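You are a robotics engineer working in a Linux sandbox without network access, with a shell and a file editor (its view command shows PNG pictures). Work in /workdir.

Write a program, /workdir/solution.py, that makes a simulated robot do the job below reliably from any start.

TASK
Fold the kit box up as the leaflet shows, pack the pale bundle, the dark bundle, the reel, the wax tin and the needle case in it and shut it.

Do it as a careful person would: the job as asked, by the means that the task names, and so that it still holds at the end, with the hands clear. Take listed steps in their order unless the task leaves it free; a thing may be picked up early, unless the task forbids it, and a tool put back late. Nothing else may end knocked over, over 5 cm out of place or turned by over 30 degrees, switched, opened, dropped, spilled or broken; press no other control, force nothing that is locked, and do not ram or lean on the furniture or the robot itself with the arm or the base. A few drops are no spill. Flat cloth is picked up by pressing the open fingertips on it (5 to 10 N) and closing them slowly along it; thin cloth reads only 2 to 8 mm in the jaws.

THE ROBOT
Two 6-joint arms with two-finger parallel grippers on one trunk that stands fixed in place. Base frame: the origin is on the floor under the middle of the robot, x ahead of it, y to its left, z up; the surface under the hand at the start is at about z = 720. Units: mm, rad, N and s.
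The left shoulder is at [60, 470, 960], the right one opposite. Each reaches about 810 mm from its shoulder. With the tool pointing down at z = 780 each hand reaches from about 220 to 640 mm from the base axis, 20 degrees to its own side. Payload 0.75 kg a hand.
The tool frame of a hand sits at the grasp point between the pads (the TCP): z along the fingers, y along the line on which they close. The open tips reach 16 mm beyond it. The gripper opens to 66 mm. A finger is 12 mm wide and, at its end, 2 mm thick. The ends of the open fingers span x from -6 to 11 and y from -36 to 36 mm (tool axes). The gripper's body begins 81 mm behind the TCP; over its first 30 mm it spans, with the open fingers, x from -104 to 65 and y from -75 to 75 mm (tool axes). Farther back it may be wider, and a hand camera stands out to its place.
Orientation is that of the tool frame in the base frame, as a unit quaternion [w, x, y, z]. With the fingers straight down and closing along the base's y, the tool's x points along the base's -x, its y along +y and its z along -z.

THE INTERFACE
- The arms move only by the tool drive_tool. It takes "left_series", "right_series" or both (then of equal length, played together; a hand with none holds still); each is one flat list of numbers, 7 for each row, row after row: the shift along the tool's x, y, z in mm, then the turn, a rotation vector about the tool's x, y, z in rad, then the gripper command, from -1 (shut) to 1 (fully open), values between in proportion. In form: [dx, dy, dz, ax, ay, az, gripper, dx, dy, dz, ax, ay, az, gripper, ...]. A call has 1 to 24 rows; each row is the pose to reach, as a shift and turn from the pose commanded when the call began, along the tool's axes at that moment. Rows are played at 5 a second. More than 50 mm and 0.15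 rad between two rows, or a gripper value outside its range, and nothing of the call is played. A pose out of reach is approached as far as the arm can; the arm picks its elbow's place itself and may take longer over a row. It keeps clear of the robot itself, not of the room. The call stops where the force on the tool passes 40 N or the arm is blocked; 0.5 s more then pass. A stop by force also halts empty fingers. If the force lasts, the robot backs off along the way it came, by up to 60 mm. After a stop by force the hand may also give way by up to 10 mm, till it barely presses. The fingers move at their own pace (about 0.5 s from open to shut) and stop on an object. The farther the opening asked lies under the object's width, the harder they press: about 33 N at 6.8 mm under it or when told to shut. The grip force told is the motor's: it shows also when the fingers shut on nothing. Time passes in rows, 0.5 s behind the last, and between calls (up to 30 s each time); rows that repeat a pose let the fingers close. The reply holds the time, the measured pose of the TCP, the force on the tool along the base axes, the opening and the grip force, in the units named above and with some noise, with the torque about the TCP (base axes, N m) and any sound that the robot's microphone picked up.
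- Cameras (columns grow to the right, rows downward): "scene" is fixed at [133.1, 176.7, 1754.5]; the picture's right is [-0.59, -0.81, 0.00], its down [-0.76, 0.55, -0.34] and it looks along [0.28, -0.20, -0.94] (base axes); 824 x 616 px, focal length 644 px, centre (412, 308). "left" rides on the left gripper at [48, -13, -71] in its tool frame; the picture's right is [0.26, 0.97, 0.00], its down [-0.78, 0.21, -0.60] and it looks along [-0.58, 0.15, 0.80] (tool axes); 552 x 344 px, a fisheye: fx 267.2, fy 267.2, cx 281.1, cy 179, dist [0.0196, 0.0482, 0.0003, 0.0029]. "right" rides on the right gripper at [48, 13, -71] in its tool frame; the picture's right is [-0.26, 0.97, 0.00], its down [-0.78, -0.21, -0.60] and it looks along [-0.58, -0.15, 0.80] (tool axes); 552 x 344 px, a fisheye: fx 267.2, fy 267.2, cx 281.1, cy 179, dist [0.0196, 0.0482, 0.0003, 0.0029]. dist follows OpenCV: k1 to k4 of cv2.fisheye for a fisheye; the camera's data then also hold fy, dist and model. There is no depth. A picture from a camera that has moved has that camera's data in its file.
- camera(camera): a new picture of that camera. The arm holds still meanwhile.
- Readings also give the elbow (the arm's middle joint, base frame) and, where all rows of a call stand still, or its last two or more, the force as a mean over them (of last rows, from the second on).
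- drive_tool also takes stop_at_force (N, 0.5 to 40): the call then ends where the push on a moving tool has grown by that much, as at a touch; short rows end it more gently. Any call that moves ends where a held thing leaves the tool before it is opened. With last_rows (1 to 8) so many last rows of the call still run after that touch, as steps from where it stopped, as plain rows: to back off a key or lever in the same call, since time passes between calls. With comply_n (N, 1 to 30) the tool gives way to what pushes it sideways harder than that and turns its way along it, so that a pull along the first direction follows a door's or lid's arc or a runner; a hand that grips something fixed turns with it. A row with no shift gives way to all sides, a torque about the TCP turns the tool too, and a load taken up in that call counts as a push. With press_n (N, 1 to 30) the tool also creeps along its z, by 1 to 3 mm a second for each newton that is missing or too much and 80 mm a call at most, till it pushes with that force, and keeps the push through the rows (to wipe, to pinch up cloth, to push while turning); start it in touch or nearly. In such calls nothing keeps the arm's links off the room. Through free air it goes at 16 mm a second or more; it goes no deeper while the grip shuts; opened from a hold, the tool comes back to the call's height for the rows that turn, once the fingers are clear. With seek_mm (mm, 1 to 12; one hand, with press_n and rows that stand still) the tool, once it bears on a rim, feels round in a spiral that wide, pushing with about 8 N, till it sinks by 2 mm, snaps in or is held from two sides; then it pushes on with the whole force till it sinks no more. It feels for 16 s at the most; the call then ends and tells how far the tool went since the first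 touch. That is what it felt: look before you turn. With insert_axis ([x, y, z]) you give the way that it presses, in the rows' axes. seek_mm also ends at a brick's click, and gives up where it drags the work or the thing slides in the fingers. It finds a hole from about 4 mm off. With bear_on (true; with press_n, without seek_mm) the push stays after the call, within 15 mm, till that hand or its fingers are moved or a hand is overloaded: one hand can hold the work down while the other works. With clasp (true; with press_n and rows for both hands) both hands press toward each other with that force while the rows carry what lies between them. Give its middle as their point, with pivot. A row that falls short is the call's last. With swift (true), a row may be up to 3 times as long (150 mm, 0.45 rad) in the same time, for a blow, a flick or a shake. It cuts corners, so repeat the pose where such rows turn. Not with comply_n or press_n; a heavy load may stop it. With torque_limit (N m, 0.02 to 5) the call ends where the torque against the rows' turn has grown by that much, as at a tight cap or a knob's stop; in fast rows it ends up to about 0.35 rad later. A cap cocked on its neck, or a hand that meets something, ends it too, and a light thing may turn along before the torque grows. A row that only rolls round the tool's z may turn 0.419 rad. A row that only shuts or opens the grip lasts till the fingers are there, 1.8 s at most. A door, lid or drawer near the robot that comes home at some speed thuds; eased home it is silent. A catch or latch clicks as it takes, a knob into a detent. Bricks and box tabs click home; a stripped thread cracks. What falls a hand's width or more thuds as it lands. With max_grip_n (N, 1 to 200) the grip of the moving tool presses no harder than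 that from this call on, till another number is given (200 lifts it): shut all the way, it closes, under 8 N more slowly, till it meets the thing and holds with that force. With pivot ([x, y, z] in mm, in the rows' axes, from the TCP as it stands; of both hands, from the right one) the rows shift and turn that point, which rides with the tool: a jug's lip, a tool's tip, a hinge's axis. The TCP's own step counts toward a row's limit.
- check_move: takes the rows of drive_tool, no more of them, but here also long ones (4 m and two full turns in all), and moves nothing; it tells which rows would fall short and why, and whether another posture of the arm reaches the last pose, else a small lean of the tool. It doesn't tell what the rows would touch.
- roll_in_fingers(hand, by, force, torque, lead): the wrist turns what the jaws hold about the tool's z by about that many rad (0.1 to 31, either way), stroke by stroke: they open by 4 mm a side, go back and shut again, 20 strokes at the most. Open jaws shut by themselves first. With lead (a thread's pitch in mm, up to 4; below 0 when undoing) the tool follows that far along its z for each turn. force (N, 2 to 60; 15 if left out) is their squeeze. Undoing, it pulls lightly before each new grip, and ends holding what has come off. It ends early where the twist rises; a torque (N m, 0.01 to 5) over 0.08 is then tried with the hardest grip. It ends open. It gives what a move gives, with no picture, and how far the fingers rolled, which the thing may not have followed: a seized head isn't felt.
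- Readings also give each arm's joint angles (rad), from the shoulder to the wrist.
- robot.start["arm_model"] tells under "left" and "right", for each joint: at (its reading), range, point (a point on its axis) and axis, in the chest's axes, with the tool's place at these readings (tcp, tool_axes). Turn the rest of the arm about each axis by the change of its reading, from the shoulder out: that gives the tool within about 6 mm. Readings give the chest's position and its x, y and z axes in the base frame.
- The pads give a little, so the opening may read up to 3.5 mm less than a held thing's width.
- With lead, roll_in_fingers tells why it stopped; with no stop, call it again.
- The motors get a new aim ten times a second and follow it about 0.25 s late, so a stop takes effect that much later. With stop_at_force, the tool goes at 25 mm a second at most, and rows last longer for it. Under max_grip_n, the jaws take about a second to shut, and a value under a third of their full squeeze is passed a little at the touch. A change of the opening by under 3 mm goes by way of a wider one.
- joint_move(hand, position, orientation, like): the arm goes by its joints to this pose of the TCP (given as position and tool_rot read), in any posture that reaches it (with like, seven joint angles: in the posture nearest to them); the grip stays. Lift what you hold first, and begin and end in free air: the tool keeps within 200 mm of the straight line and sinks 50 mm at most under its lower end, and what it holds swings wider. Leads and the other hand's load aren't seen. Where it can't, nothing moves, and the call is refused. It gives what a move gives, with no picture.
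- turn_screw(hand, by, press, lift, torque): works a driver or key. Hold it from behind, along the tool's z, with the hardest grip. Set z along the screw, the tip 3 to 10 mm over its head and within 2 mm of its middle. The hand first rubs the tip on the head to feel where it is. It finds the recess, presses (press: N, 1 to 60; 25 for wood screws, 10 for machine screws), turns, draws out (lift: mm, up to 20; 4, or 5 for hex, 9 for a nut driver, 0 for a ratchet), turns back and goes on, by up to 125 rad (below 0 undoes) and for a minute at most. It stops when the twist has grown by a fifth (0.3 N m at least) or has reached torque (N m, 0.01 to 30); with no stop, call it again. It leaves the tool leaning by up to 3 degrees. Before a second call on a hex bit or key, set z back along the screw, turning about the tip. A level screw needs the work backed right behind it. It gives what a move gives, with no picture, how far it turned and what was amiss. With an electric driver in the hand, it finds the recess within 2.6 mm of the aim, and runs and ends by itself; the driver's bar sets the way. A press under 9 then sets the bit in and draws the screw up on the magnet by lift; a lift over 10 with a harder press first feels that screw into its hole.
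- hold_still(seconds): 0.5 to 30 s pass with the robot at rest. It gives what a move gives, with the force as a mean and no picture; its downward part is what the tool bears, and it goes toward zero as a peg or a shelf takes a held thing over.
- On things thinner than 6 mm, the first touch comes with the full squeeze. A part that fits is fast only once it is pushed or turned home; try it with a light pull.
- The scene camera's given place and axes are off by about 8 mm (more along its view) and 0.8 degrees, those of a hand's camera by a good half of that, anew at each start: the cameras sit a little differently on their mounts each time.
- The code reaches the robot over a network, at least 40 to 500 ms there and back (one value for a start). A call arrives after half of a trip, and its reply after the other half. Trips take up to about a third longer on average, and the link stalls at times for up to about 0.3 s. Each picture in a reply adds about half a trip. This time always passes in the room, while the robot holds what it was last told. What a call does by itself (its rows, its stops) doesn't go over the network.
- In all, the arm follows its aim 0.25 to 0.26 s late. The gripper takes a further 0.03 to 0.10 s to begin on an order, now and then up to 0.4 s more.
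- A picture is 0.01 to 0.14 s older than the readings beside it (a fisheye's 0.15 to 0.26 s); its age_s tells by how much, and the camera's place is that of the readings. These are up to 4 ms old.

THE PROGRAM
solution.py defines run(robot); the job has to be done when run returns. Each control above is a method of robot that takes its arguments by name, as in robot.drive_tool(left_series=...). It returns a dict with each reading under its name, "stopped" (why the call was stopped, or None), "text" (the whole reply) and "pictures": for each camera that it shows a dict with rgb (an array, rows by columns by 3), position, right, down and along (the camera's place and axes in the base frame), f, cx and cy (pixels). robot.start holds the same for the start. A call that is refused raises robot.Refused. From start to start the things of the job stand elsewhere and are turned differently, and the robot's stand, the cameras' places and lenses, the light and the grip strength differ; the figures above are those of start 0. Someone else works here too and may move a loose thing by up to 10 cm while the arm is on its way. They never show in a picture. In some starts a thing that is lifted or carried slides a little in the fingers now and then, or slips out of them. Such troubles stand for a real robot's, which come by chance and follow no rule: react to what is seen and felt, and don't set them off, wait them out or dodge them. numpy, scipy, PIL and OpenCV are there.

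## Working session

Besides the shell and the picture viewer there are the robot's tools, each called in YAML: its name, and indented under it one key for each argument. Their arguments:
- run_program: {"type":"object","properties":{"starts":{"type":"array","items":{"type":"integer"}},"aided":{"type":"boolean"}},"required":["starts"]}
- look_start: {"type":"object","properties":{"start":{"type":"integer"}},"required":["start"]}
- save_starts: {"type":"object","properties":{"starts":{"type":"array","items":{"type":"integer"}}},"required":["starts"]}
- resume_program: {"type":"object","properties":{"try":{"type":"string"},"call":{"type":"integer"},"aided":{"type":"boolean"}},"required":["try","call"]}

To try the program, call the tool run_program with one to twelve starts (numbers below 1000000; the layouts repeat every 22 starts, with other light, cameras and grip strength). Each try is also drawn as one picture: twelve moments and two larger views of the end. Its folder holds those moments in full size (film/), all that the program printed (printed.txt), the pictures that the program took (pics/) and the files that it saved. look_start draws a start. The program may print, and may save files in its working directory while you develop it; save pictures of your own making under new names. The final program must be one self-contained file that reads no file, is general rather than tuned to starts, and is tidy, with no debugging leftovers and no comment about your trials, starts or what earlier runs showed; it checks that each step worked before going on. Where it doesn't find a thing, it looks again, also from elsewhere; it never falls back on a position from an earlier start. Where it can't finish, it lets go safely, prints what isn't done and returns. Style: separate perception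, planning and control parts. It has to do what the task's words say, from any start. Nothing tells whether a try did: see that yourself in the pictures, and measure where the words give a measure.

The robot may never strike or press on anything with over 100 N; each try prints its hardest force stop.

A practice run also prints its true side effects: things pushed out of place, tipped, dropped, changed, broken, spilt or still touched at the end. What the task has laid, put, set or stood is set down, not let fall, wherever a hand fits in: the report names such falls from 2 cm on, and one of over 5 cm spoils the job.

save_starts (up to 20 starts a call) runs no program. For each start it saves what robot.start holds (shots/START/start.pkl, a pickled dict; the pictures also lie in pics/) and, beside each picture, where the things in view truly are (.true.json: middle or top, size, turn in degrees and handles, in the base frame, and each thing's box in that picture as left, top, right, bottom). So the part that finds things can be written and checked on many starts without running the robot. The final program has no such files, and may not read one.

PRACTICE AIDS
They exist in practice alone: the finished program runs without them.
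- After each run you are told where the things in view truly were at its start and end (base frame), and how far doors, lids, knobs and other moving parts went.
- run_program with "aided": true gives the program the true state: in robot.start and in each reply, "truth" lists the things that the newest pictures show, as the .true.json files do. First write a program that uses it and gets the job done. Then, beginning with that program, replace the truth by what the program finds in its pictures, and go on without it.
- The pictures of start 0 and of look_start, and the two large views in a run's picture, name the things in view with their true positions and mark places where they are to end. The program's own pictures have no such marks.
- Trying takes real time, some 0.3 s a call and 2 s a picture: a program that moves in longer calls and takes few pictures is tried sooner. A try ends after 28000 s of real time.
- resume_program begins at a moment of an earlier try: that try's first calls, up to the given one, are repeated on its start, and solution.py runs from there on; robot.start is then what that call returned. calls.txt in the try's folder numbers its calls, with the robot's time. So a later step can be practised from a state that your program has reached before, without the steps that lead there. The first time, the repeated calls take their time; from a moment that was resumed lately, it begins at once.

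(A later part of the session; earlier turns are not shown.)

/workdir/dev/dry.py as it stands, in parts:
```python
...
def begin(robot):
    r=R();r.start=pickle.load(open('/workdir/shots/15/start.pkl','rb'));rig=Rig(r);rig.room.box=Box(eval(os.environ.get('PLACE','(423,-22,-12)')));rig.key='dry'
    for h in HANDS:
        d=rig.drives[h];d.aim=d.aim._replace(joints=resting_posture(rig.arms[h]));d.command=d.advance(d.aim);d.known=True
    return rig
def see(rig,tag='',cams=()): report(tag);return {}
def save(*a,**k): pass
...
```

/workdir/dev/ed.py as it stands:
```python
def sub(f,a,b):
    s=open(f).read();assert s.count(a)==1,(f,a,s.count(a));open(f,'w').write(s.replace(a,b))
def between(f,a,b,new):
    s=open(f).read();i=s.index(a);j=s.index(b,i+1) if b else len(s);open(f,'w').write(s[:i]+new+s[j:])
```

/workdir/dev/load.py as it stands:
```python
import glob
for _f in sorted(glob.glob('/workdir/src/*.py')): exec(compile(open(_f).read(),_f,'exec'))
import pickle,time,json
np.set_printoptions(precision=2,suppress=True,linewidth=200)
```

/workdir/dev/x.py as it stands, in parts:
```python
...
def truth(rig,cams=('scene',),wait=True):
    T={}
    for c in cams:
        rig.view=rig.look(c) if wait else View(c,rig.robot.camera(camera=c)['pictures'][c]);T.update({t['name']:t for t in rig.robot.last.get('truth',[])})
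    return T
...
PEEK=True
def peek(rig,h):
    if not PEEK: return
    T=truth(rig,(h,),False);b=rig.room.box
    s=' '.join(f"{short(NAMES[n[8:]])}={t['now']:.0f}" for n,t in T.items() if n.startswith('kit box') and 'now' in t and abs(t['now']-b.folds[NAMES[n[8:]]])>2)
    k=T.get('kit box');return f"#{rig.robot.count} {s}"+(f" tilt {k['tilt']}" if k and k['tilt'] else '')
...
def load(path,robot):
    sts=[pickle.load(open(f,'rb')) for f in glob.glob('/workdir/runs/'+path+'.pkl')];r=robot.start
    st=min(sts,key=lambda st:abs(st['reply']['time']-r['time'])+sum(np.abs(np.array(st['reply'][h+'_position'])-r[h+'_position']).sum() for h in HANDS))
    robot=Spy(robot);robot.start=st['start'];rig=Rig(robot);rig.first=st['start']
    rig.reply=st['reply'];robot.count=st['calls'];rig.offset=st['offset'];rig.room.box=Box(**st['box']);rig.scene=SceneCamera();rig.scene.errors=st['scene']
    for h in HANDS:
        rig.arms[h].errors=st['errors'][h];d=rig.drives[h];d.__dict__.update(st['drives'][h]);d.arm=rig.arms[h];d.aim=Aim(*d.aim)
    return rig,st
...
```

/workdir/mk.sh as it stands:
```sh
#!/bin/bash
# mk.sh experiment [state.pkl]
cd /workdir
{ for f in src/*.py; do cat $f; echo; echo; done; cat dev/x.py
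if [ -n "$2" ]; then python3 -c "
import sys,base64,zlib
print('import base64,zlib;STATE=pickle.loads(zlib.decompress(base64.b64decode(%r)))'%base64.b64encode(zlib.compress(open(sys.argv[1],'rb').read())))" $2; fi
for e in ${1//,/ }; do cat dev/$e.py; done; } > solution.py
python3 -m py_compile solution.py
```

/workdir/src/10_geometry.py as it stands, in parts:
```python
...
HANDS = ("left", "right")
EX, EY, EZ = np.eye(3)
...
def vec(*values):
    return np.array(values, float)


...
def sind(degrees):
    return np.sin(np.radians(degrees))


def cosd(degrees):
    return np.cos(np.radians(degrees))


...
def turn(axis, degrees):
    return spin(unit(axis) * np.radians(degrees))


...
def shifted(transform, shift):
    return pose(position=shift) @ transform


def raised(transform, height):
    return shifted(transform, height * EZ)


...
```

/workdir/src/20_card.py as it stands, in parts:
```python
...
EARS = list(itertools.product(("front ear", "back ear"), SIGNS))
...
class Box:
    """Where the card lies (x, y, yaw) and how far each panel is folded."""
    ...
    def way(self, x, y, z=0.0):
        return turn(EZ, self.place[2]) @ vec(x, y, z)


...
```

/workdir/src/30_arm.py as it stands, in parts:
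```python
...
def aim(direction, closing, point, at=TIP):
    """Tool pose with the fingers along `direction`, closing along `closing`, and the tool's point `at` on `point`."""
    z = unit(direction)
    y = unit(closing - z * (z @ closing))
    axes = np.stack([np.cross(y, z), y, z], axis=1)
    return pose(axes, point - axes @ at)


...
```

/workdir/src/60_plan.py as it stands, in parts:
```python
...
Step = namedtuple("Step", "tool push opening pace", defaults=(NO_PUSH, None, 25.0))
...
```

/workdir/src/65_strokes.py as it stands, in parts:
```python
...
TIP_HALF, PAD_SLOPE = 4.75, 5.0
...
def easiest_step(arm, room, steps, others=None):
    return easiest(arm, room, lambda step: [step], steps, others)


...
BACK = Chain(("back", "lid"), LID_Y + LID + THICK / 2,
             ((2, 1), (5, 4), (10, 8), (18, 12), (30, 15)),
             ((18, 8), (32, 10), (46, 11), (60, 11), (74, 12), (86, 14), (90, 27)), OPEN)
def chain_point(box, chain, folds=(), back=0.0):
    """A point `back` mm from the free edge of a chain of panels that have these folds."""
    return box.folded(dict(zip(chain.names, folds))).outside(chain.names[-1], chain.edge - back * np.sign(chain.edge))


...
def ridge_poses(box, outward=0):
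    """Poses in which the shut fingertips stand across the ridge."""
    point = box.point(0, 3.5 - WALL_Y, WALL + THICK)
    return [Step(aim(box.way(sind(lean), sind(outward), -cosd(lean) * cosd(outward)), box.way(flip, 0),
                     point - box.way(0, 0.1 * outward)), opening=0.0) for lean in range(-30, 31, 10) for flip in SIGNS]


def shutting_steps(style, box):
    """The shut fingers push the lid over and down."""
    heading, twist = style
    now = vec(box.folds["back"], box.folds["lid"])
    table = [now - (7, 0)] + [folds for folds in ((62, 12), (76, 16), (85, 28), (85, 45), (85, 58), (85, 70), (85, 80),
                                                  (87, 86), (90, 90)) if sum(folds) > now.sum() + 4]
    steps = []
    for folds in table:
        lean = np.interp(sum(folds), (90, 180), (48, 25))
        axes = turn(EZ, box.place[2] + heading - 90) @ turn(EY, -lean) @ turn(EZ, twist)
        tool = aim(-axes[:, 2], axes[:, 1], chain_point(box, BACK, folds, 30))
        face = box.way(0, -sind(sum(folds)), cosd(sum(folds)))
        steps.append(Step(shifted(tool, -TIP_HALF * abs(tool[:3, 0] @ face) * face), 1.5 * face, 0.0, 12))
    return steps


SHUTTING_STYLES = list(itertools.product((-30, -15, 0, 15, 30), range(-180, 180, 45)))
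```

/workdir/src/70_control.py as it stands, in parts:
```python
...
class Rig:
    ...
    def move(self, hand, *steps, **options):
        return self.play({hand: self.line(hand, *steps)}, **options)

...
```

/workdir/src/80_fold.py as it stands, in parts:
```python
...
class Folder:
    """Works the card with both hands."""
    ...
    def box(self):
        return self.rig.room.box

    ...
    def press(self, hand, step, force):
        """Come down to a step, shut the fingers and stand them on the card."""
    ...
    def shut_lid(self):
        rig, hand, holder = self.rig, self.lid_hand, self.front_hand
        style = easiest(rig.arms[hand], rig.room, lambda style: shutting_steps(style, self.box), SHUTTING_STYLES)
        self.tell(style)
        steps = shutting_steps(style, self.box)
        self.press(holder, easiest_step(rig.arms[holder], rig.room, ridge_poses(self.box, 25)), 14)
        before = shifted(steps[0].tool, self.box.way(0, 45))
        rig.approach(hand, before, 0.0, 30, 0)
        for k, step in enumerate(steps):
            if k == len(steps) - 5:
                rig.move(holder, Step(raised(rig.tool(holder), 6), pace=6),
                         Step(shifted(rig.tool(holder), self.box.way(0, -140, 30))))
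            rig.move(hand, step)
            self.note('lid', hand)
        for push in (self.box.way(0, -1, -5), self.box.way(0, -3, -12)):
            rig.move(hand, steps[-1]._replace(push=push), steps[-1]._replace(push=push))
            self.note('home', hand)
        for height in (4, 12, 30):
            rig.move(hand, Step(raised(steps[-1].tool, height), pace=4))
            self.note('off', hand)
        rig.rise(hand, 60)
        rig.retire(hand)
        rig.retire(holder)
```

```bash
cd /workdir; python3 - <<'E'
exec(open('dev/ed.py').read())
between('src/65_strokes.py',"def shutting_steps","SHUTTING_STYLES",'''def shutting_steps(style, box):
    """The shut fingers reach under the lid's edge and push the lid up, over and down."""
    heading, twist = style
    now = vec(box.folds["back"], box.folds["lid"])
    table = [now - (5, 0)] + [folds for folds in ((20, 4), (32, 8), (46, 10), (62, 12), (76, 14), (87, 20), (88, 32), (88, 45),
                                                  (88, 58), (88, 70), (88, 80), (89, 86), (90, 90)) if sum(folds) > now.sum() + 4]
    steps = []
    for folds in table:
        angle = sum(folds)
        lean = np.interp(angle, (20, 90, 180), (46, 40, 25))
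        axes = turn(EZ, box.place[2] + heading - 90) @ turn(EY, -lean) @ turn(EZ, twist)
        contact = max(angle, 115 - lean)
        face = box.way(0, -sind(angle), cosd(angle))
        point = chain_point(box, BACK, folds) - 28 * box.way(0, cosd(contact), sind(contact))
        tool = aim(-axes[:, 2], axes[:, 1], point)
        steps.append(Step(shifted(tool, -TIP_HALF * abs(tool[:3, 0] @ face) * face), 1.5 * face, 0.0, 12))
    return steps


''')
sub('src/80_fold.py',"""        self.press(holder, easiest_step(rig.arms[holder], rig.room, ridge_poses(self.box, 25)), 14)
""","""        self.press(holder, easiest_step(rig.arms[holder], rig.room, ridge_poses(self.box, 25)), 18)
""")
E
cat > dev/e17.py <<'E'
def run(robot):
    if robot: rig,st=load('034_*/s7',robot);rig.key=''
    else: rig=begin(robot);rig.room.box=Box((391,-68,-2),{('side',-1):90,('side',1):90,**dict.fromkeys(EARS,90),'front':90,'ridge':90,'inner':90,('wing',-1):90,('wing',1):90,'flap':93,'back':15})
    f=Folder(rig);rig.room.spared=[]
    f.shut_lid();see(rig,'shut');save('s9',rig)
E
python3 dev/dry.py e17 -v; ./mk.sh e17
```

```text
   (30, 45)
  lid        {'step': 0.69, 'marginr': (0.58, 1), 'hands': 343, 'roomr': 79, 'marginl': (0.43, 4), 'rooml': 10} t=16
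  lid        {'step': 0.32, 'marginl': (0.32, 4), 'hands': 323, 'rooml': 19} t=18
  lid        {'step': 0.33, 'marginl': (0.19, 4), 'hands': 291, 'rooml': 35} t=19
  lid        {'step': 0.24, 'marginl': (0.11, 4), 'hands': 248, 'rooml': 55} t=21
  lid        {'step': 0.23, 'marginl': (0.1, 4), 'hands': 187, 'rooml': 92} t=23
  lid        {'step': 0.2, 'marginl': (0.13, 4), 'hands': 137, 'rooml': 118} t=25
  lid        {'step': 0.2, 'marginl': (0.21, 4), 'hands': 87, 'rooml': 145} t=27
  lid        {'step': 0.21, 'marginl': (0.33, 4), 'hands': 60, 'rooml': 162} t=28
  lid        {'step': 0.2, 'marginl': (0.41, 4), 'hands': 36, 'rooml': 151} t=29
  lid        {'step': 0.52, 'marginr': (0.59, 1), 'hands': 37, 'roomr': 81, 'marginl': (0.36, 1), 'rooml': 131} t=33
  lid        {'step': 0.19, 'marginl': (0.26, 1), 'hands': 118, 'rooml': 109} t=35
  lid        {'step': 0.24, 'marginl': (0.17, 1), 'hands': 110, 'rooml': 88} t=36
  lid        {'step': 0.17, 'marginl': (0.11, 1), 'hands': 109, 'rooml': 74} t=37
  lid        {'step': 0.24, 'marginl': (0.07, 1), 'hands': 110, 'rooml': 63} t=38
  home       {'step': 0.16, 'marginl': (0.07, 1), 'hands': 110, 'rooml': 63} t=39
  home       {'step': 0.33, 'marginl': (0.07, 1), 'hands': 110, 'rooml': 63} t=40
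  off        {'step': 0.72, 'marginl': (0.08, 1), 'hands': 108, 'rooml': 65} t=41
  off        {'step': 0.05, 'marginl': (0.08, 1), 'hands': 105, 'rooml': 69} t=43
  off        {'step': 0.07, 'marginl': (0.1, 1), 'hands': 101, 'rooml': 78} t=44
shut         {'step': 0.66, 'marginl': (0.12, 1), 'hands': 98, 'rooml': 96, 'marginr': (0.72, 4), 'roomr': 120} t=55
```

```bash
cd /workdir; python3 - <<'E'
exec(open('dev/ed.py').read())
sub('dev/x.py',"T=truth(rig,(h,),False);b=rig.room.box","T=truth(rig,HANDS if PEEK==2 else (h,),False);b=rig.room.box")
sub('dev/e17.py',"def run(robot):","PEEK=2\ndef run(robot):")
sub('src/80_fold.py',"if k == len(steps) - 5:","if k == len(steps) - 6:")
E
./mk.sh e17
```

```text
(no output)
```

resume_program:
  try: "034_start13"
  call: 806
  aided: true

```text
start 13: the program ran to its end; ended at 1237 s after 80 calls; force stops 0; side effects: none; picture: runs/035_start13/film.png
truly, at the start (base frame, mm): kit box middle [479.0, -29.0, 721.0], turned 11.0 degrees; pale bundle middle [573.0, 300.0, 732.0], turned -73.0 degrees; kit box inside top [479.0, -27.0, 723.0], turned 11.0 degrees; dark bundle middle [463.0, 393.0, 732.0], turned -102.0 degrees; reel middle [625.0, -388.0, 732.0], turned 42.0 degrees; wax tin middle [649.0, -262.0, 730.0], turned -130.0 degrees; needle case middle [340.0, -301.0, 729.0], turned -179.0 degrees; kit box inner wall middle [512.0, -195.0, 721.0], turned to -0.0 degrees (shut 90.0, open 0.0); kit box wall top middle [506.0, -168.0, 721.0], turned to -0.0 degrees (shut 90.0, open 0.0); kit box left front ear middle [396.0, -160.0, 721.0], turned to -0.0 degrees (shut 90.0, open 0.0); kit box front wall middle [501.0, -139.0, 721.0], turned to -0.0 degrees (shut 90.0, open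 0.0); kit box left back ear middle [353.0, 60.0, 721.0], turned to 0.0 degrees (shut 90.0, open 0.0); kit box left lid wing middle [342.0, 171.0, 721.0], turned to 0.0 degrees (shut 90.0, open 0.0); kit box right front ear middle [606.0, -119.0, 721.0], turned to -0.0 degrees (shut 90.0, open 0.0); kit box back wall middle [458.0, 81.0, 721.0], turned to -0.0 degrees (shut 90.0, open 0.0); kit box lid middle [437.0, 186.0, 721.0], turned to 0.0 degrees (shut 90.0, open 0.0)
truly, at the end (base frame, mm): kit box middle [382.0, -370.0, 721.0], turned 0.0 degrees; pale bundle middle [573.0, 300.0, 732.0], turned -73.0 degrees; kit box inside top [382.0, -368.0, 723.0], turned 0.0 degrees; dark bundle middle [463.0, 393.0, 732.0], turned -102.0 degrees; reel middle [625.0, -388.0, 732.0], turned 42.0 degrees; wax tin middle [649.0, -262.0, 730.0], turned -130.0 degrees; needle case middle [341.0, -469.0, 729.0], turned -180.0 degrees; kit box wall top middle [382.0, -453.0, 773.0], turned to 89.9 degrees (shut 90.0, open 0.0); kit box left side middle [301.0, -370.0, 747.0], turned to 91.3 degrees (shut 90.0, open 0.0); kit box inner wall middle [382.0, -449.0, 747.0], turned to 89.3 degrees (shut 90.0, open 0.0); kit box front wall middle [382.0, -456.0, 747.0], turned to 89.4 degrees (shut 90.0, open 0.0); kit box left lid wing middle [304.0, -199.0, 828.0], turned to 90.0 degrees (shut 90.0, open 0.0); kit box left back ear middle [329.0, -287.0, 746.0], turned to 91.5 degrees (shut 90.0, open 0.0); kit box right side middle [464.0, -369.0, 747.0], turned to 89.3 degrees (shut 90.0, open 0.0); kit box lid middle [381.0, -187.0, 812.0], turned to 9.4 degrees (shut 90.0, open 0.0); kit box right back ear middle [435.0, -286.0, 747.0], turned to 89.0 degrees (shut 90.0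, open 0.0)
truly, parts that move: kit box inner wall turns from 90 (shut) to 0 (open) degrees: -0 at the start, -0 to 89.3 on the way, 89.3 at the end; kit box wall top turns from 90 (shut) to 0 (open) degrees: -0 at the start, -0 to 90 on the way, 89.9 at the end; kit box left front ear turns from 90 (shut) to 0 (open) degrees: -0 at the start, -0 to -0 on the way, -0 at the end; kit box front wall turns from 90 (shut) to 0 (open) degrees: -0 at the start, -0 to 90.5 on the way, 89.4 at the end; kit box left back ear turns from 90 (shut) to 0 (open) degrees: 0 at the start, 0 to 91.8 on the way, 91.5 at the end; kit box left lid wing turns from 90 (shut) to 0 (open) degrees: 0 at the start, 0 to 90 on the way, 90 at the end; kit box right front ear turns from 90 (shut) to 0 (open) degrees: -0 at the start, -0 to 89.6 on the way, 89.6 at the end; kit box back wall turns from 90 (shut) to 0 (open) degrees: -0 at the start, -0 to 44.2 on the way, 37.5 at the end
```

```bash
cd /workdir; cat runs/035_start13/log.txt | cut -c1-200; ls runs/035_start13/pics | grep png | tr '\n' ' '
```

```text
   (15, 45)
  lid      l [  1.1 288.5   5.5] lag [ 1.1 -1.3  1.3] F [-4  2  5] w 0.0 | holder [ 0.3 -0.   0.3] #823 
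  lid      l [ -2.4 276.1  55.9] lag [-2.4 -0.3  0.3] F [ 6 -1 -8] w 0.0 | holder [ 0.3 -0.1  0.2] #826 
  lid      l [  0.8 245.8 106.2] lag [ 0.8 -3.2  1.8] F [-1  1 -6] w 0.0 | holder [ 0.4 -0.2  0.2] #829 lid=4
  lid      l [  0.4 206.1 148.2] lag [ 0.4 -2.3  2.9] F [-1  1 -6] w 0.0 | holder [ 0.5 -0.3  0.2] #832 lid=8 tilt 1
  lid      l [ -1.4 150.2 176.4] lag [-1.4 -1.2  0. ] F [-7  6  1] w 0.0 | holder [ 0.6 -0.4  0.1] #835 lid=10 tilt 1
  lid      l [ -2.1 101.3 187.8] lag [-2.1 -0.5  0.8] F [-7  7  0] w 0.0 | holder [ 0.6 -0.4  0.3] #838 lid=10 tilt 2
  lid      l [ -2.5  51.  181.6] lag [-2.5 -0.7 -1.6] F [-7  9  0] w 0.0 | holder [ 0.6 -0.6  0.3] #841 lid=14 tilt 2
  lid      l [ -2.2  21.4 170.3] lag [-2.2 -0.5 -0.9] F [-8 11 -1] w 0.0 | holder [ 0.7 -0.7  0.3] #844 lid=27 tilt 2
  lid      l [ -1.2  -4.7 153.2] lag [-1.2 -1.3  0.3] F [-8 11  0] w 0.0 #848 lid=11
  lid      l [ -0.4 -23.3 127.8] lag [-0.4  0.2 -2.1] F [-9 13 -1] w 0.0 #851 lid=13
  lid      l [ -1.2 -35.9 104. ] lag [-1.2  1.1 -1.2] F [-10  14   1] w 0.0 #854 lid=12
  lid      l [  1.5 -41.4  81.6] lag [ 1.5  2.8 -1.4] F [-11  15   1] w 0.0 #857 lid=11 flap=96 back=44
  lid      l [  2.7 -43.8  65.3] lag [ 2.7  4.  -1.5] F [-11  16   3] w 0.0 #860 lid=10 flap=100 back=38
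  lid      l [  2.2 -46.5  54.1] lag [ 2.2  3.  -1. ] F [-12  16   2] w 0.0 #863 lid=10 flap=106 back=34
  home     l [ -0.3 -47.3  50.2] lag [-0.3  2.1 -4.9] F [ 3 -3  3] w 0.0 #866 lid=10 flap=110 back=33
  home     l [ -2.  -44.   42.9] lag [ -2.    5.4 -12.3] F [1 3 5] w 0.0 #869 lid=13 flap=119 back=29
  off      l [  0.5 -49.7  60.1] lag [ 0.5 -0.3  1. ] F [ 3 -6 -6] w 0.0 #872 lid=10 flap=98 back=35
  off      l [  1.1 -50.2  68.9] lag [ 1.1 -0.8  1.8] F [  6 -11  -6] w 0.0 #875 lid=10 flap=93 back=36
  off      l [  0.3 -49.   84.8] lag [ 0.3  0.5 -0.3] F [ 5 -7 -6] w 0.0 #878 flap=93 lid=10 back=37
## shut t=1237 call 886 [ 394.6 -362.2    0.5] front=89 ridge=90 inner=89 back=15 lid=9 flap=85 sL=91 feL=90 beL=92 wL=90 sR=89 feR=90 beR=89 wR=89
saved s9 after call 886
870_right.png 886_left.png 887_right.png 889_left.png 890_right.png 892_left.png 893_right.png 895_left.png 896_right.png 898_left.png 899_right.png 901_left.png 902_right.png 904_left.png 905_right.png 907_left.png 908_right.png 911_left.png 912_right.png 914_left.png 915_right.png 917_left.png 918_right.png 920_left.png 921_right.png 923_left.png 924_right.png 926_left.png 927_right.png 929_left.png 930_right.png 933_left.png 934_right.png 936_left.png 937_right.png 939_left.png 940_right.png 942_left.png 943_right.png 947_scene.png 949_left.png 951_right.png 
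```

```bash
cd /workdir; python3 dev/tile.py --s 0.75 35 3 896 902 905 907 908 911 912 914 915
```

```text
(no output)
```

View /workdir/tmp/a.png

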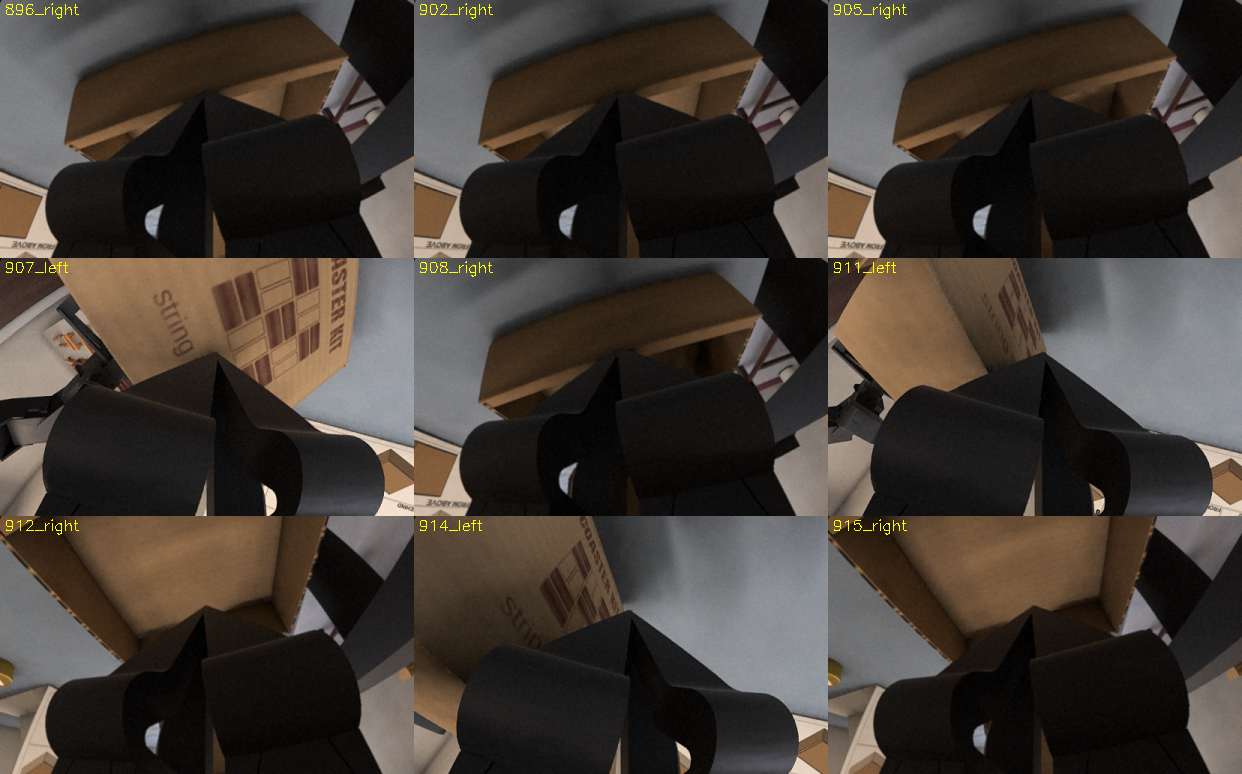

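```bash
cd /workdir; python3 - <<'E'
exec(open('dev/ed.py').read())
sub('src/65_strokes.py',"point = chain_point(box, BACK, folds) - 28 * box","point = chain_point(box, BACK, folds) - np.interp(angle, (70, 130), (28, 65)) * box")
sub('src/65_strokes.py',"(88, 58), (88, 70), (88, 80), (89, 86), (90, 90))","(88, 58), (87, 68), (86, 76), (87, 82), (89, 87), (90, 90))")
sub('src/80_fold.py',"if k == len(steps) - 6:","if k == len(steps) - 3:")
sub('src/80_fold.py',"ridge_poses(self.box, 25)","ridge_poses(self.box, 30)")
E
python3 dev/dry.py e17 -v | cut -c1-120 | tail -16; ./mk.sh e17
```

```text
  lid        {'step': 0.2, 'marginl': (0.34, 4), 'hands': 153, 'rooml': 114} t=25
  lid        {'step': 0.23, 'marginl': (0.35, 4), 'hands': 112, 'rooml': 132} t=26
  lid        {'step': 0.18, 'marginl': (0.39, 4), 'hands': 93, 'rooml': 137} t=28
  lid        {'step': 0.16, 'marginl': (0.42, 4), 'hands': 78, 'rooml': 125} t=29
  lid        {'step': 0.22, 'marginl': (0.4, 1), 'hands': 59, 'rooml': 111} t=30
  lid        {'step': 0.15, 'marginl': (0.35, 1), 'hands': 49, 'rooml': 100} t=31
  lid        {'step': 0.23, 'marginl': (0.31, 1), 'hands': 42, 'rooml': 91} t=32
  lid        {'step': 0.5, 'marginr': (0.59, 1), 'hands': 42, 'roomr': 74, 'marginl': (0.27, 1), 'rooml': 81} t=36
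  lid        {'step': 0.12, 'marginl': (0.22, 1), 'hands': 166, 'rooml': 71} t=37
  lid        {'step': 0.14, 'marginl': (0.2, 1), 'hands': 165, 'rooml': 65} t=38
  home       {'step': 0.15, 'marginl': (0.2, 1), 'hands': 165, 'rooml': 65} t=39
  home       {'step': 0.3, 'marginl': (0.2, 1), 'hands': 165, 'rooml': 65} t=40
  off        {'step': 0.67, 'marginl': (0.21, 1), 'hands': 164, 'rooml': 67} t=41
  off        {'step': 0.08, 'marginl': (0.22, 1), 'hands': 162, 'rooml': 73} t=43
  off        {'step': 0.07, 'marginl': (0.23, 1), 'hands': 159, 'rooml': 80} t=44
shut         {'step': 0.66, 'marginl': (0.25, 1), 'hands': 157, 'rooml': 97, 'marginr': (0.73, 4), 'roomr': 111} t=55
```

resume_program:
  try: "034_start13"
  call: 806
  aided: true

```text
start 13: the program ran to its end; ended at 1233 s after 79 calls; force stops 0; side effects: none; picture: runs/036_start13/film.png
truly, at the start (base frame, mm): kit box middle [479.0, -29.0, 721.0], turned 11.0 degrees; pale bundle middle [573.0, 300.0, 732.0], turned -73.0 degrees; kit box inside top [479.0, -27.0, 723.0], turned 11.0 degrees; dark bundle middle [463.0, 393.0, 732.0], turned -102.0 degrees; reel middle [625.0, -388.0, 732.0], turned 42.0 degrees; wax tin middle [649.0, -262.0, 730.0], turned -130.0 degrees; needle case middle [340.0, -301.0, 729.0], turned -179.0 degrees; kit box inner wall middle [512.0, -195.0, 721.0], turned to -0.0 degrees (shut 90.0, open 0.0); kit box wall top middle [506.0, -168.0, 721.0], turned to -0.0 degrees (shut 90.0, open 0.0); kit box left front ear middle [396.0, -160.0, 721.0], turned to -0.0 degrees (shut 90.0, open 0.0); kit box front wall middle [501.0, -139.0, 721.0], turned to -0.0 degrees (shut 90.0, open 0.0); kit box left back ear middle [353.0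, 60.0, 721.0], turned to 0.0 degrees (shut 90.0, open 0.0); kit box left lid wing middle [342.0, 171.0, 721.0], turned to 0.0 degrees (shut 90.0, open 0.0); kit box right front ear middle [606.0, -119.0, 721.0], turned to -0.0 degrees (shut 90.0, open 0.0); kit box back wall middle [458.0, 81.0, 721.0], turned to -0.0 degrees (shut 90.0, open 0.0); kit box lid middle [437.0, 186.0, 721.0], turned to 0.0 degrees (shut 90.0, open 0.0)
truly, at the end (base frame, mm): kit box middle [390.0, -125.0, 721.0], turned 0.0 degrees; pale bundle middle [573.0, 300.0, 732.0], turned -73.0 degrees; kit box inside top [390.0, -123.0, 723.0], turned 0.0 degrees; dark bundle middle [463.0, 393.0, 732.0], turned -102.0 degrees; reel middle [625.0, -388.0, 732.0], turned 42.0 degrees; wax tin middle [649.0, -262.0, 730.0], turned -130.0 degrees; needle case middle [340.0, -301.0, 729.0], turned -179.0 degrees; kit box wall top middle [390.0, -208.0, 773.0], turned to 89.9 degrees (shut 90.0, open 0.0); kit box front wall middle [390.0, -212.0, 747.0], turned to 89.4 degrees (shut 90.0, open 0.0); kit box inner wall middle [390.0, -204.0, 747.0], turned to 89.3 degrees (shut 90.0, open 0.0); gift tray middle [450.0, 585.0, 734.0], turned -90.0 degrees; pale slat middle [463.0, -606.0, 748.0], turned -90.0 degrees; kit box left side middle [309.0, -125.0, 747.0], turned to 91.3 degrees (shut 90.0, open 0.0); kit box lid flap middle [390.0, -39.0, 922.0], turned to 87.5 degrees (shut 90.0, open 0.0); kit box right side middle [471.0, -125.0, 747.0], turned to 89.3 degrees (shut 90.0, open 0.0); pale slat middle [463.0, -658.0, 748.0], turned -89.0 degrees
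truly, parts that move: kit box inner wall turns from 90 (shut) to 0 (open) degrees: -0 at the start, -0 to 89.3 on the way, 89.3 at the end; kit box wall top turns from 90 (shut) to 0 (open) degrees: -0 at the start, -0 to 89.9 on the way, 89.9 at the end; kit box left front ear turns from 90 (shut) to 0 (open) degrees: -0 at the start, -0 to -0 on the way, -0 at the end; kit box front wall turns from 90 (shut) to 0 (open) degrees: -0 at the start, -0 to 90.5 on the way, 89.4 at the end; kit box left back ear turns from 90 (shut) to 0 (open) degrees: 0 at the start, 0 to 91.8 on the way, 91.5 at the end; kit box left lid wing turns from 90 (shut) to 0 (open) degrees: 0 at the start, 0 to 90 on the way, 90 at the end; kit box right front ear turns from 90 (shut) to 0 (open) degrees: -0 at the start, -0 to 90.8 on the way, 90.8 at the end; kit box back wall turns from 90 (shut) to 0 (open) degrees: -0 at the start, -0 to 90.6 on the way, 70.2 at the end
```

```bash
cd /workdir; cat runs/036_start13/log.txt | cut -c1-200; ls runs/036_start13/pics | grep png | tr '\n' ' '
```

```text
   (15, 45)
  lid      l [  0.5 287.4   6.2] lag [ 0.5 -2.5  1.9] F [-5  2  4] w 0.0 | holder [ 0.2 -0.   0.3] #819 
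  lid      l [ -1.2 275.4  56.6] lag [-1.2 -0.9  1. ] F [ 6 -2 -8] w 0.0 | holder [ 0.3 -0.   0.3] #822 
  lid      l [ -1.2 247.4 105.9] lag [-1.2 -1.6  1.5] F [ 0  1 -6] w 0.0 | holder [ 0.3 -0.   0.3] #825 lid=4
  lid      l [ -3.2 206.6 146.8] lag [-3.2 -1.8  1.4] F [ 0  1 -7] w 0.0 | holder [ 0.3 -0.2  0.2] #828 lid=8
  lid      l [ -3.4 149.  173.6] lag [-3.4 -1.7 -0.3] F [-6  6  0] w 0.0 | holder [ 0.4 -0.3  0.2] #831 lid=10
  lid      l [ -3.3 101.4 173.5] lag [-3.3 -0.5 -1.1] F [-7  7  0] w 0.0 | holder [ 0.4 -0.3  0.2] #834 lid=10
  lid      l [ -2.2  56.8 161.2] lag [-2.2 -1.5 -0.2] F [-7  8  0] w 0.0 | holder [ 0.5 -0.2  0.2] #837 lid=16
  lid      l [ -1.2  36.7 144.2] lag [-1.2 -0.7 -0.2] F [-7  8  2] w 0.0 | holder [ 0.5 -0.2  0.2] #840 lid=29
  lid      l [ -1.2  22.5 124.8] lag [-1.2  0.7 -1. ] F [-7 10  2] w 0.0 | holder [ 0.6 -0.2  0.2] #843 lid=42 back=90
  lid      l [ -1.1   7.5 108.4] lag [-1.1  0.4 -0.7] F [-8  9  2] w 0.0 | holder [ 0.6 -0.2  0.2] #846 lid=55 back=90
  lid      l [-1.3  0.7 94.8] lag [-1.3  0.4 -1.2] F [-8 11  2] w 0.0 | holder [ 0.9 -0.2  0.4] #849 lid=64 back=90
  lid      l [-1.2 -3.1 86.1] lag [-1.2  0.3  1.1] F [-9 13  6] w 0.0 | holder [ 0.8 -0.4  0.4] #852 lid=70 flap=90 back=90
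  lid      l [ 1.4 -9.  79.1] lag [ 1.4 -1.4  5.6] F [-9 11  8] w 0.0 #856 lid=74 flap=92 back=90
  lid      l [  6.  -16.   78.7] lag [ 6.  -4.8 16.8] F [-8 12 14] w 0.0 #859 lid=74 flap=92 back=90
  lid      l [  7.4 -18.5  78.7] lag [ 7.4 -6.  23.6] F [-10  15  19] w 0.0 #862 lid=74 flap=92 back=91
  home     l [  7.9 -19.3  78.9] lag [ 7.9 -6.9 23.8] F [ 0  3 22] w 0.0 #865 lid=74 flap=92 back=91
  home     l [  8.1 -19.4  78.8] lag [ 8.1 -7.  23.6] F [ 6 -3 28] w 0.0 #868 lid=74 flap=92 back=91
  off      l [  7.7 -19.2  79.2] lag [ 7.7 -6.8 20.1] F [ 2 -4  2] w 0.0 #871 lid=74 flap=91 back=90
  off      l [  7.3 -16.1  78.9] lag [ 7.3 -3.6 11.8] F [ 10 -12  -2] w 0.0 #874 lid=78 flap=88 back=87
  off      l [  3.3 -12.6  86.4] lag [ 3.3 -0.2  1.3] F [ 5 -4 -5] w 0.0 #877 lid=72 flap=88 back=87
## shut t=1232 call 885 [ 400.9 -117.4    0.5] front=89 ridge=90 inner=89 back=15 flap=88 sL=91 feL=90 beL=92 wL=90 sR=89 feR=90 beR=89 wR=89
saved s9 after call 885
871_right.png 883_left.png 884_right.png 886_left.png 887_right.png 889_left.png 890_right.png 892_left.png 893_right.png 895_left.png 896_right.png 898_left.png 899_right.png 901_left.png 902_right.png 904_left.png 905_right.png 907_left.png 908_right.png 910_left.png 911_right.png 913_left.png 914_right.png 916_left.png 917_right.png 920_left.png 921_right.png 923_left.png 924_right.png 926_left.png 927_right.png 929_left.png 930_right.png 932_left.png 933_right.png 935_left.png 936_right.png 938_left.png 939_right.png 941_left.png 942_right.png 947_scene.png 949_left.png 951_right.png 
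```

```bash
cd /workdir; python3 dev/tile.py --c 390,-100 --s 0.75 36 3 911 914 917 921 924 933 939 942 947
```

```text
(no output)
```

View /workdir/tmp/a.png

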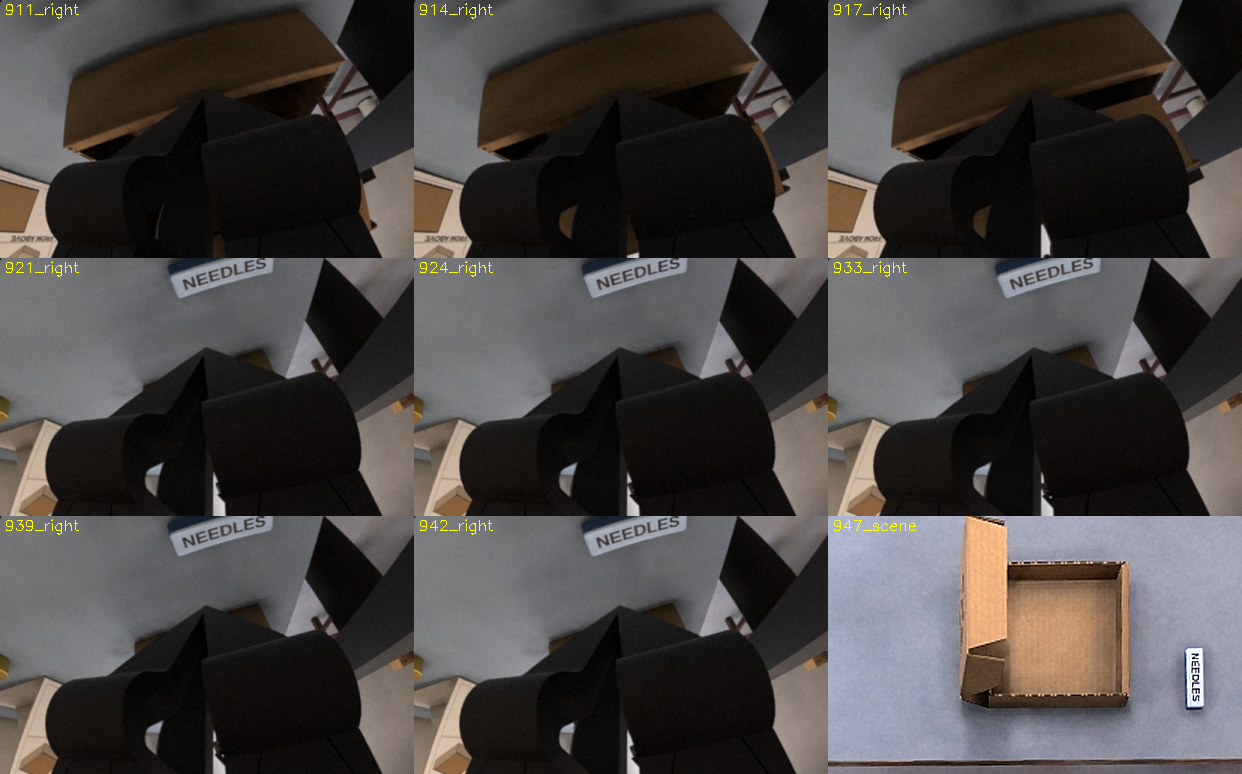

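```bash
cd /workdir; python3 - <<'E'
exec(open('dev/ed.py').read())
sub('src/65_strokes.py',"point - box.way(0, 0.1 * outward))","point + box.way(0, TIP_HALF * np.sign(outward), TIP_HALF * sind(outward)))")
sub('src/65_strokes.py',"(88, 58), (87, 68), (86, 76), (87, 82), (89, 87), (90, 90))","(88, 58), (88, 68), (88, 75), (88, 81), (89, 85), (90, 88), (90, 90))")
sub('src/80_fold.py',"rig.move(holder, Step(raised(rig.tool(holder), 6), pace=6),\n                         Step(shifted(rig.tool(holder), self.box.way(0, -140, 30))))","rig.move(holder, Step(shifted(rig.tool(holder), self.box.way(0, -4, 6)), pace=6),\n                         Step(shifted(rig.tool(holder), self.box.way(0, -90, 30))))")
E
python3 dev/dry.py e17 -v | cut -c1-120 | tail -13; ./mk.sh e17
```

```text
  lid        {'step': 0.22, 'marginl': (0.4, 1), 'hands': 53, 'rooml': 111} t=30
  lid        {'step': 0.17, 'marginl': (0.34, 1), 'hands': 40, 'rooml': 99} t=31
  lid        {'step': 0.24, 'marginl': (0.3, 1), 'hands': 32, 'rooml': 89} t=32
  lid        {'step': 0.2, 'marginl': (0.27, 1), 'hands': 28, 'rooml': 81} t=33
  lid        {'step': 0.45, 'marginr': (0.59, 1), 'hands': 29, 'roomr': 76, 'marginl': (0.24, 1), 'rooml': 74} t=36
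  lid        {'step': 0.14, 'marginl': (0.21, 1), 'hands': 111, 'rooml': 68} t=37
  lid        {'step': 0.07, 'marginl': (0.2, 1), 'hands': 111, 'rooml': 65} t=38
  home       {'step': 0.15, 'marginl': (0.2, 1), 'hands': 111, 'rooml': 65} t=39
  home       {'step': 0.3, 'marginl': (0.2, 1), 'hands': 111, 'rooml': 65} t=40
  off        {'step': 0.67, 'marginl': (0.21, 1), 'hands': 110, 'rooml': 67} t=42
  off        {'step': 0.05, 'marginl': (0.21, 1), 'hands': 108, 'rooml': 72} t=43
  off        {'step': 0.07, 'marginl': (0.23, 1), 'hands': 104, 'rooml': 80} t=45
shut         {'step': 0.66, 'marginl': (0.25, 1), 'hands': 101, 'rooml': 97, 'marginr': (0.69, 4), 'roomr': 114} t=55
```

```bash
cd /workdir; python3 - <<'E'
exec(open('dev/ed.py').read())
sub('src/65_strokes.py',"(70, 130), (28, 65)","(70, 135), (28, 80)")
sub('src/65_strokes.py',"(46, 40, 25)","(46, 40, 33)")
E
python3 dev/dry.py e17 -v | cut -c1-120 | tail -18; ./mk.sh e17
```

```text
  lid        {'step': 0.22, 'marginl': (0.34, 4), 'hands': 193, 'rooml': 91} t=23
  lid        {'step': 0.2, 'marginl': (0.33, 4), 'hands': 146, 'rooml': 112} t=25
  lid        {'step': 0.23, 'marginl': (0.33, 4), 'hands': 109, 'rooml': 127} t=26
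  lid        {'step': 0.17, 'marginl': (0.33, 4), 'hands': 94, 'rooml': 124} t=28
  lid        {'step': 0.23, 'marginl': (0.32, 4), 'hands': 86, 'rooml': 110} t=29
  lid        {'step': 0.19, 'marginl': (0.32, 4), 'hands': 72, 'rooml': 96} t=30
  lid        {'step': 0.14, 'marginl': (0.33, 4), 'hands': 63, 'rooml': 85} t=31
  lid        {'step': 0.2, 'marginl': (0.33, 4), 'hands': 59, 'rooml': 77} t=32
  lid        {'step': 0.17, 'marginl': (0.33, 4), 'hands': 57, 'rooml': 70} t=33
  lid        {'step': 0.45, 'marginr': (0.59, 1), 'hands': 58, 'roomr': 76, 'marginl': (0.33, 4), 'rooml': 63} t=36
  lid        {'step': 0.12, 'marginl': (0.32, 1), 'hands': 143, 'rooml': 58} t=37
  lid        {'step': 0.05, 'marginl': (0.31, 1), 'hands': 143, 'rooml': 56} t=38
  home       {'step': 0.15, 'marginl': (0.31, 1), 'hands': 143, 'rooml': 56} t=39
  home       {'step': 0.31, 'marginl': (0.31, 1), 'hands': 143, 'rooml': 56} t=40
  off        {'step': 0.63, 'marginl': (0.31, 1), 'hands': 142, 'rooml': 58} t=41
  off        {'step': 0.05, 'marginl': (0.32, 1), 'hands': 140, 'rooml': 62} t=43
  off        {'step': 0.07, 'marginl': (0.34, 1), 'hands': 135, 'rooml': 71} t=45
shut         {'step': 0.66, 'marginl': (0.37, 1), 'hands': 133, 'rooml': 88, 'marginr': (0.69, 4), 'roomr': 114} t=55
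```

resume_program:
  try: "034_start13"
  call: 806
  aided: true

```text
start 13: the program ran to its end; ended at 1233 s after 81 calls; force stops 0; side effects: none; picture: runs/037_start13/film.png
truly, at the start (base frame, mm): kit box middle [479.0, -29.0, 721.0], turned 11.0 degrees; pale bundle middle [573.0, 300.0, 732.0], turned -73.0 degrees; kit box inside top [479.0, -27.0, 723.0], turned 11.0 degrees; dark bundle middle [463.0, 393.0, 732.0], turned -102.0 degrees; reel middle [625.0, -388.0, 732.0], turned 42.0 degrees; wax tin middle [649.0, -262.0, 730.0], turned -130.0 degrees; needle case middle [340.0, -301.0, 729.0], turned -179.0 degrees; kit box inner wall middle [512.0, -195.0, 721.0], turned to -0.0 degrees (shut 90.0, open 0.0); kit box wall top middle [506.0, -168.0, 721.0], turned to -0.0 degrees (shut 90.0, open 0.0); kit box left front ear middle [396.0, -160.0, 721.0], turned to -0.0 degrees (shut 90.0, open 0.0); kit box front wall middle [501.0, -139.0, 721.0], turned to -0.0 degrees (shut 90.0, open 0.0); kit box left back ear middle [353.0, 60.0, 721.0], turned to 0.0 degrees (shut 90.0, open 0.0); kit box left lid wing middle [342.0, 171.0, 721.0], turned to 0.0 degrees (shut 90.0, open 0.0); kit box right front ear middle [606.0, -119.0, 721.0], turned to -0.0 degrees (shut 90.0, open 0.0); kit box back wall middle [458.0, 81.0, 721.0], turned to -0.0 degrees (shut 90.0, open 0.0); kit box lid middle [437.0, 186.0, 721.0], turned to 0.0 degrees (shut 90.0, open 0.0)
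truly, at the end (base frame, mm): kit box middle [381.0, -80.0, 721.0], turned -2.0 degrees; pale bundle middle [573.0, 300.0, 732.0], turned -73.0 degrees; kit box inside top [381.0, -78.0, 723.0], turned -2.0 degrees; dark bundle middle [463.0, 393.0, 732.0], turned -102.0 degrees; reel middle [625.0, -388.0, 732.0], turned 42.0 degrees; wax tin middle [649.0, -262.0, 730.0], turned -130.0 degrees; needle case middle [340.0, -301.0, 729.0], turned -179.0 degrees; kit box wall top middle [378.0, -163.0, 773.0], turned to 90.0 degrees (shut 90.0, open 0.0); kit box front wall middle [378.0, -166.0, 747.0], turned to 89.4 degrees (shut 90.0, open 0.0); kit box inner wall middle [378.0, -159.0, 747.0], turned to 89.1 degrees (shut 90.0, open 0.0); pale slat middle [463.0, -606.0, 748.0], turned -90.0 degrees; gift tray middle [450.0, 585.0, 734.0], turned -90.0 degrees; kit box lid flap middle [383.0, -33.0, 909.0], turned to 92.7 degrees (shut 90.0, open 0.0); pale slat middle [463.0, -658.0, 748.0], turned -89.0 degrees; kit box left side middle [300.0, -77.0, 747.0], turned to 91.3 degrees (shut 90.0, open 0.0); kit box lid middle [384.0, 13.0, 839.0], turned to 55.9 degrees (shut 90.0, open 0.0)
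truly, parts that move: kit box inner wall turns from 90 (shut) to 0 (open) degrees: -0 at the start, -0 to 89.3 on the way, 89.1 at the end; kit box wall top turns from 90 (shut) to 0 (open) degrees: -0 at the start, -0 to 90.1 on the way, 90 at the end; kit box left front ear turns from 90 (shut) to 0 (open) degrees: -0 at the start, -0 to -0 on the way, -0 at the end; kit box front wall turns from 90 (shut) to 0 (open) degrees: -0 at the start, -0 to 90.5 on the way, 89.4 at the end; kit box left back ear turns from 90 (shut) to 0 (open) degrees: 0 at the start, 0 to 91.8 on the way, 91.8 at the end; kit box left lid wing turns from 90 (shut) to 0 (open) degrees: 0 at the start, 0 to 90 on the way, 90 at the end; kit box right front ear turns from 90 (shut) to 0 (open) degrees: -0 at the start, -0 to 90.8 on the way, 90.8 at the end; kit box back wall turns from 90 (shut) to 0 (open) degrees: -0 at the start, -0 to 90.5 on the way, 76.9 at the end
```

```bash
cd /workdir; cat runs/037_start13/log.txt | cut -c1-200; ls runs/037_start13/pics | grep png | tr '\n' ' '
```

```text
   (15, 45)
  lid      l [  0.5 288.6   6. ] lag [ 0.5 -1.3  1.7] F [-5  3  4] w 0.0 | holder [0.4 0.5 0.1] #818 
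  lid      l [ -1.3 275.5  57.4] lag [-1.3 -0.8  1.8] F [ 5 -1 -7] w 0.0 | holder [0.4 0.5 0.1] #821 
  lid      l [ -0.6 247.9 106.9] lag [-0.6 -1.1  2.5] F [-1  1 -6] w 0.0 | holder [0.5 0.5 0.1] #824 lid=4
  lid      l [ -2.2 206.9 147. ] lag [-2.2 -1.5  1.7] F [ 0  2 -5] w 0.0 | holder [0.5 0.4 0.1] #827 lid=8
  lid      l [ -3.6 149.1 173.2] lag [-3.6 -1.4 -0. ] F [-8  6  0] w 0.0 | holder [0.6 0.3 0.1] #830 lid=10
  lid      l [ -4.3 100.8 169.6] lag [-4.3 -1.1 -1.4] F [-7  7  0] w 0.0 | holder [0.6 0.3 0.1] #833 lid=10
  lid      l [ -4.   59.4 153.9] lag [-4.  -0.9 -1. ] F [-7  8  2] w 0.0 | holder [0.7 0.3 0.1] #836 lid=15
  lid      l [ -2.4  41.1 136.5] lag [-2.4 -0.7  0.1] F [-6  8  4] w 0.0 | holder [0.7 0.4 0.1] #839 lid=28
  lid      l [ -2.2  30.4 115.5] lag [-2.2 -0.5 -0.5] F [-6  8  4] w 0.0 | holder [0.7 0.4 0.1] #842 lid=42 back=90
  lid      l [-2.6 20.9 99.7] lag [-2.6  1.1 -1.3] F [-6  9  4] w 0.0 | holder [0.7 0.4 0.1] #845 lid=54 back=90
  lid      l [-2.6 13.6 87.7] lag [-2.6  1.1 -1. ] F [-8  9  2] w 0.0 | holder [0.8 0.4 0.1] #848 lid=65 flap=97 back=90
  lid      l [-2.2 10.  79.8] lag [-2.2  1.3  0.4] F [-7 10  5] w 0.0 | holder [0.9 0.3 0.1] #851 flap=104 lid=72 back=90
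  lid      l [-2.2  8.1 68.8] lag [-2.2  1.7 -2.3] F [-7  8  4] w 0.0 | holder [0.9 0.5 0.1] #854 flap=106 lid=80 back=90
  lid      l [-2.2  5.7 61.1] lag [-2.2  1.5 -3. ] F [-8  9  4] w 0.0 #858 lid=86 back=90 flap=94
  lid      l [-1.8  5.1 54.6] lag [-1.8  2.4 -3.8] F [-7 11  3] w 0.0 #861 lid=90 back=90 flap=93
  lid      l [-1.   3.7 53.2] lag [-1.   1.1 -2.3] F [-8 10  4] w 0.0 #864 lid=92 back=90 flap=93
  home     l [-1.2  3.5 52.4] lag [-1.2  1.  -3.1] F [-4  7  8] w 0.0 #867 lid=92 back=90 flap=93
  home     l [-1.   3.4 52.1] lag [-1.   0.9 -3.4] F [-4  8 13] w 0.0 #870 lid=92 back=90 flap=93
  off      l [-0.2  1.5 61. ] lag [-0.2 -1.   1.5] F [ 4 -5 -4] w 0.0 #873 lid=87 back=90 flap=93
  off      l [ 1.2  0.  70. ] lag [ 1.2 -2.5  2.4] F [ 5 -6 -7] w 0.0 #876 lid=83 flap=93 back=87
  off      l [ 0.7  1.4 86.8] lag [ 0.7 -1.1  1.2] F [ 3 -3 -6] w 0.0 #879 lid=74 flap=93 back=85
## shut t=1232 call 887 [391.6 -72.2  -1.5] front=89 ridge=90 inner=89 back=15 lid=56 flap=93 sL=91 feL=90 beL=92 wL=90 sR=89 feR=90 beR=89 wR=89
saved s9 after call 887
871_right.png 882_left.png 883_right.png 885_left.png 886_right.png 888_left.png 889_right.png 891_left.png 892_right.png 894_left.png 895_right.png 897_left.png 898_right.png 900_left.png 901_right.png 903_left.png 904_right.png 906_left.png 907_right.png 909_left.png 910_right.png 912_left.png 913_right.png 915_left.png 916_right.png 918_left.png 919_right.png 922_left.png 923_right.png 925_left.png 926_right.png 928_left.png 929_right.png 931_left.png 932_right.png 934_left.png 935_right.png 937_left.png 938_right.png 940_left.png 941_right.png 943_left.png 944_right.png 949_scene.png 951_left.png 953_right.png 
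```

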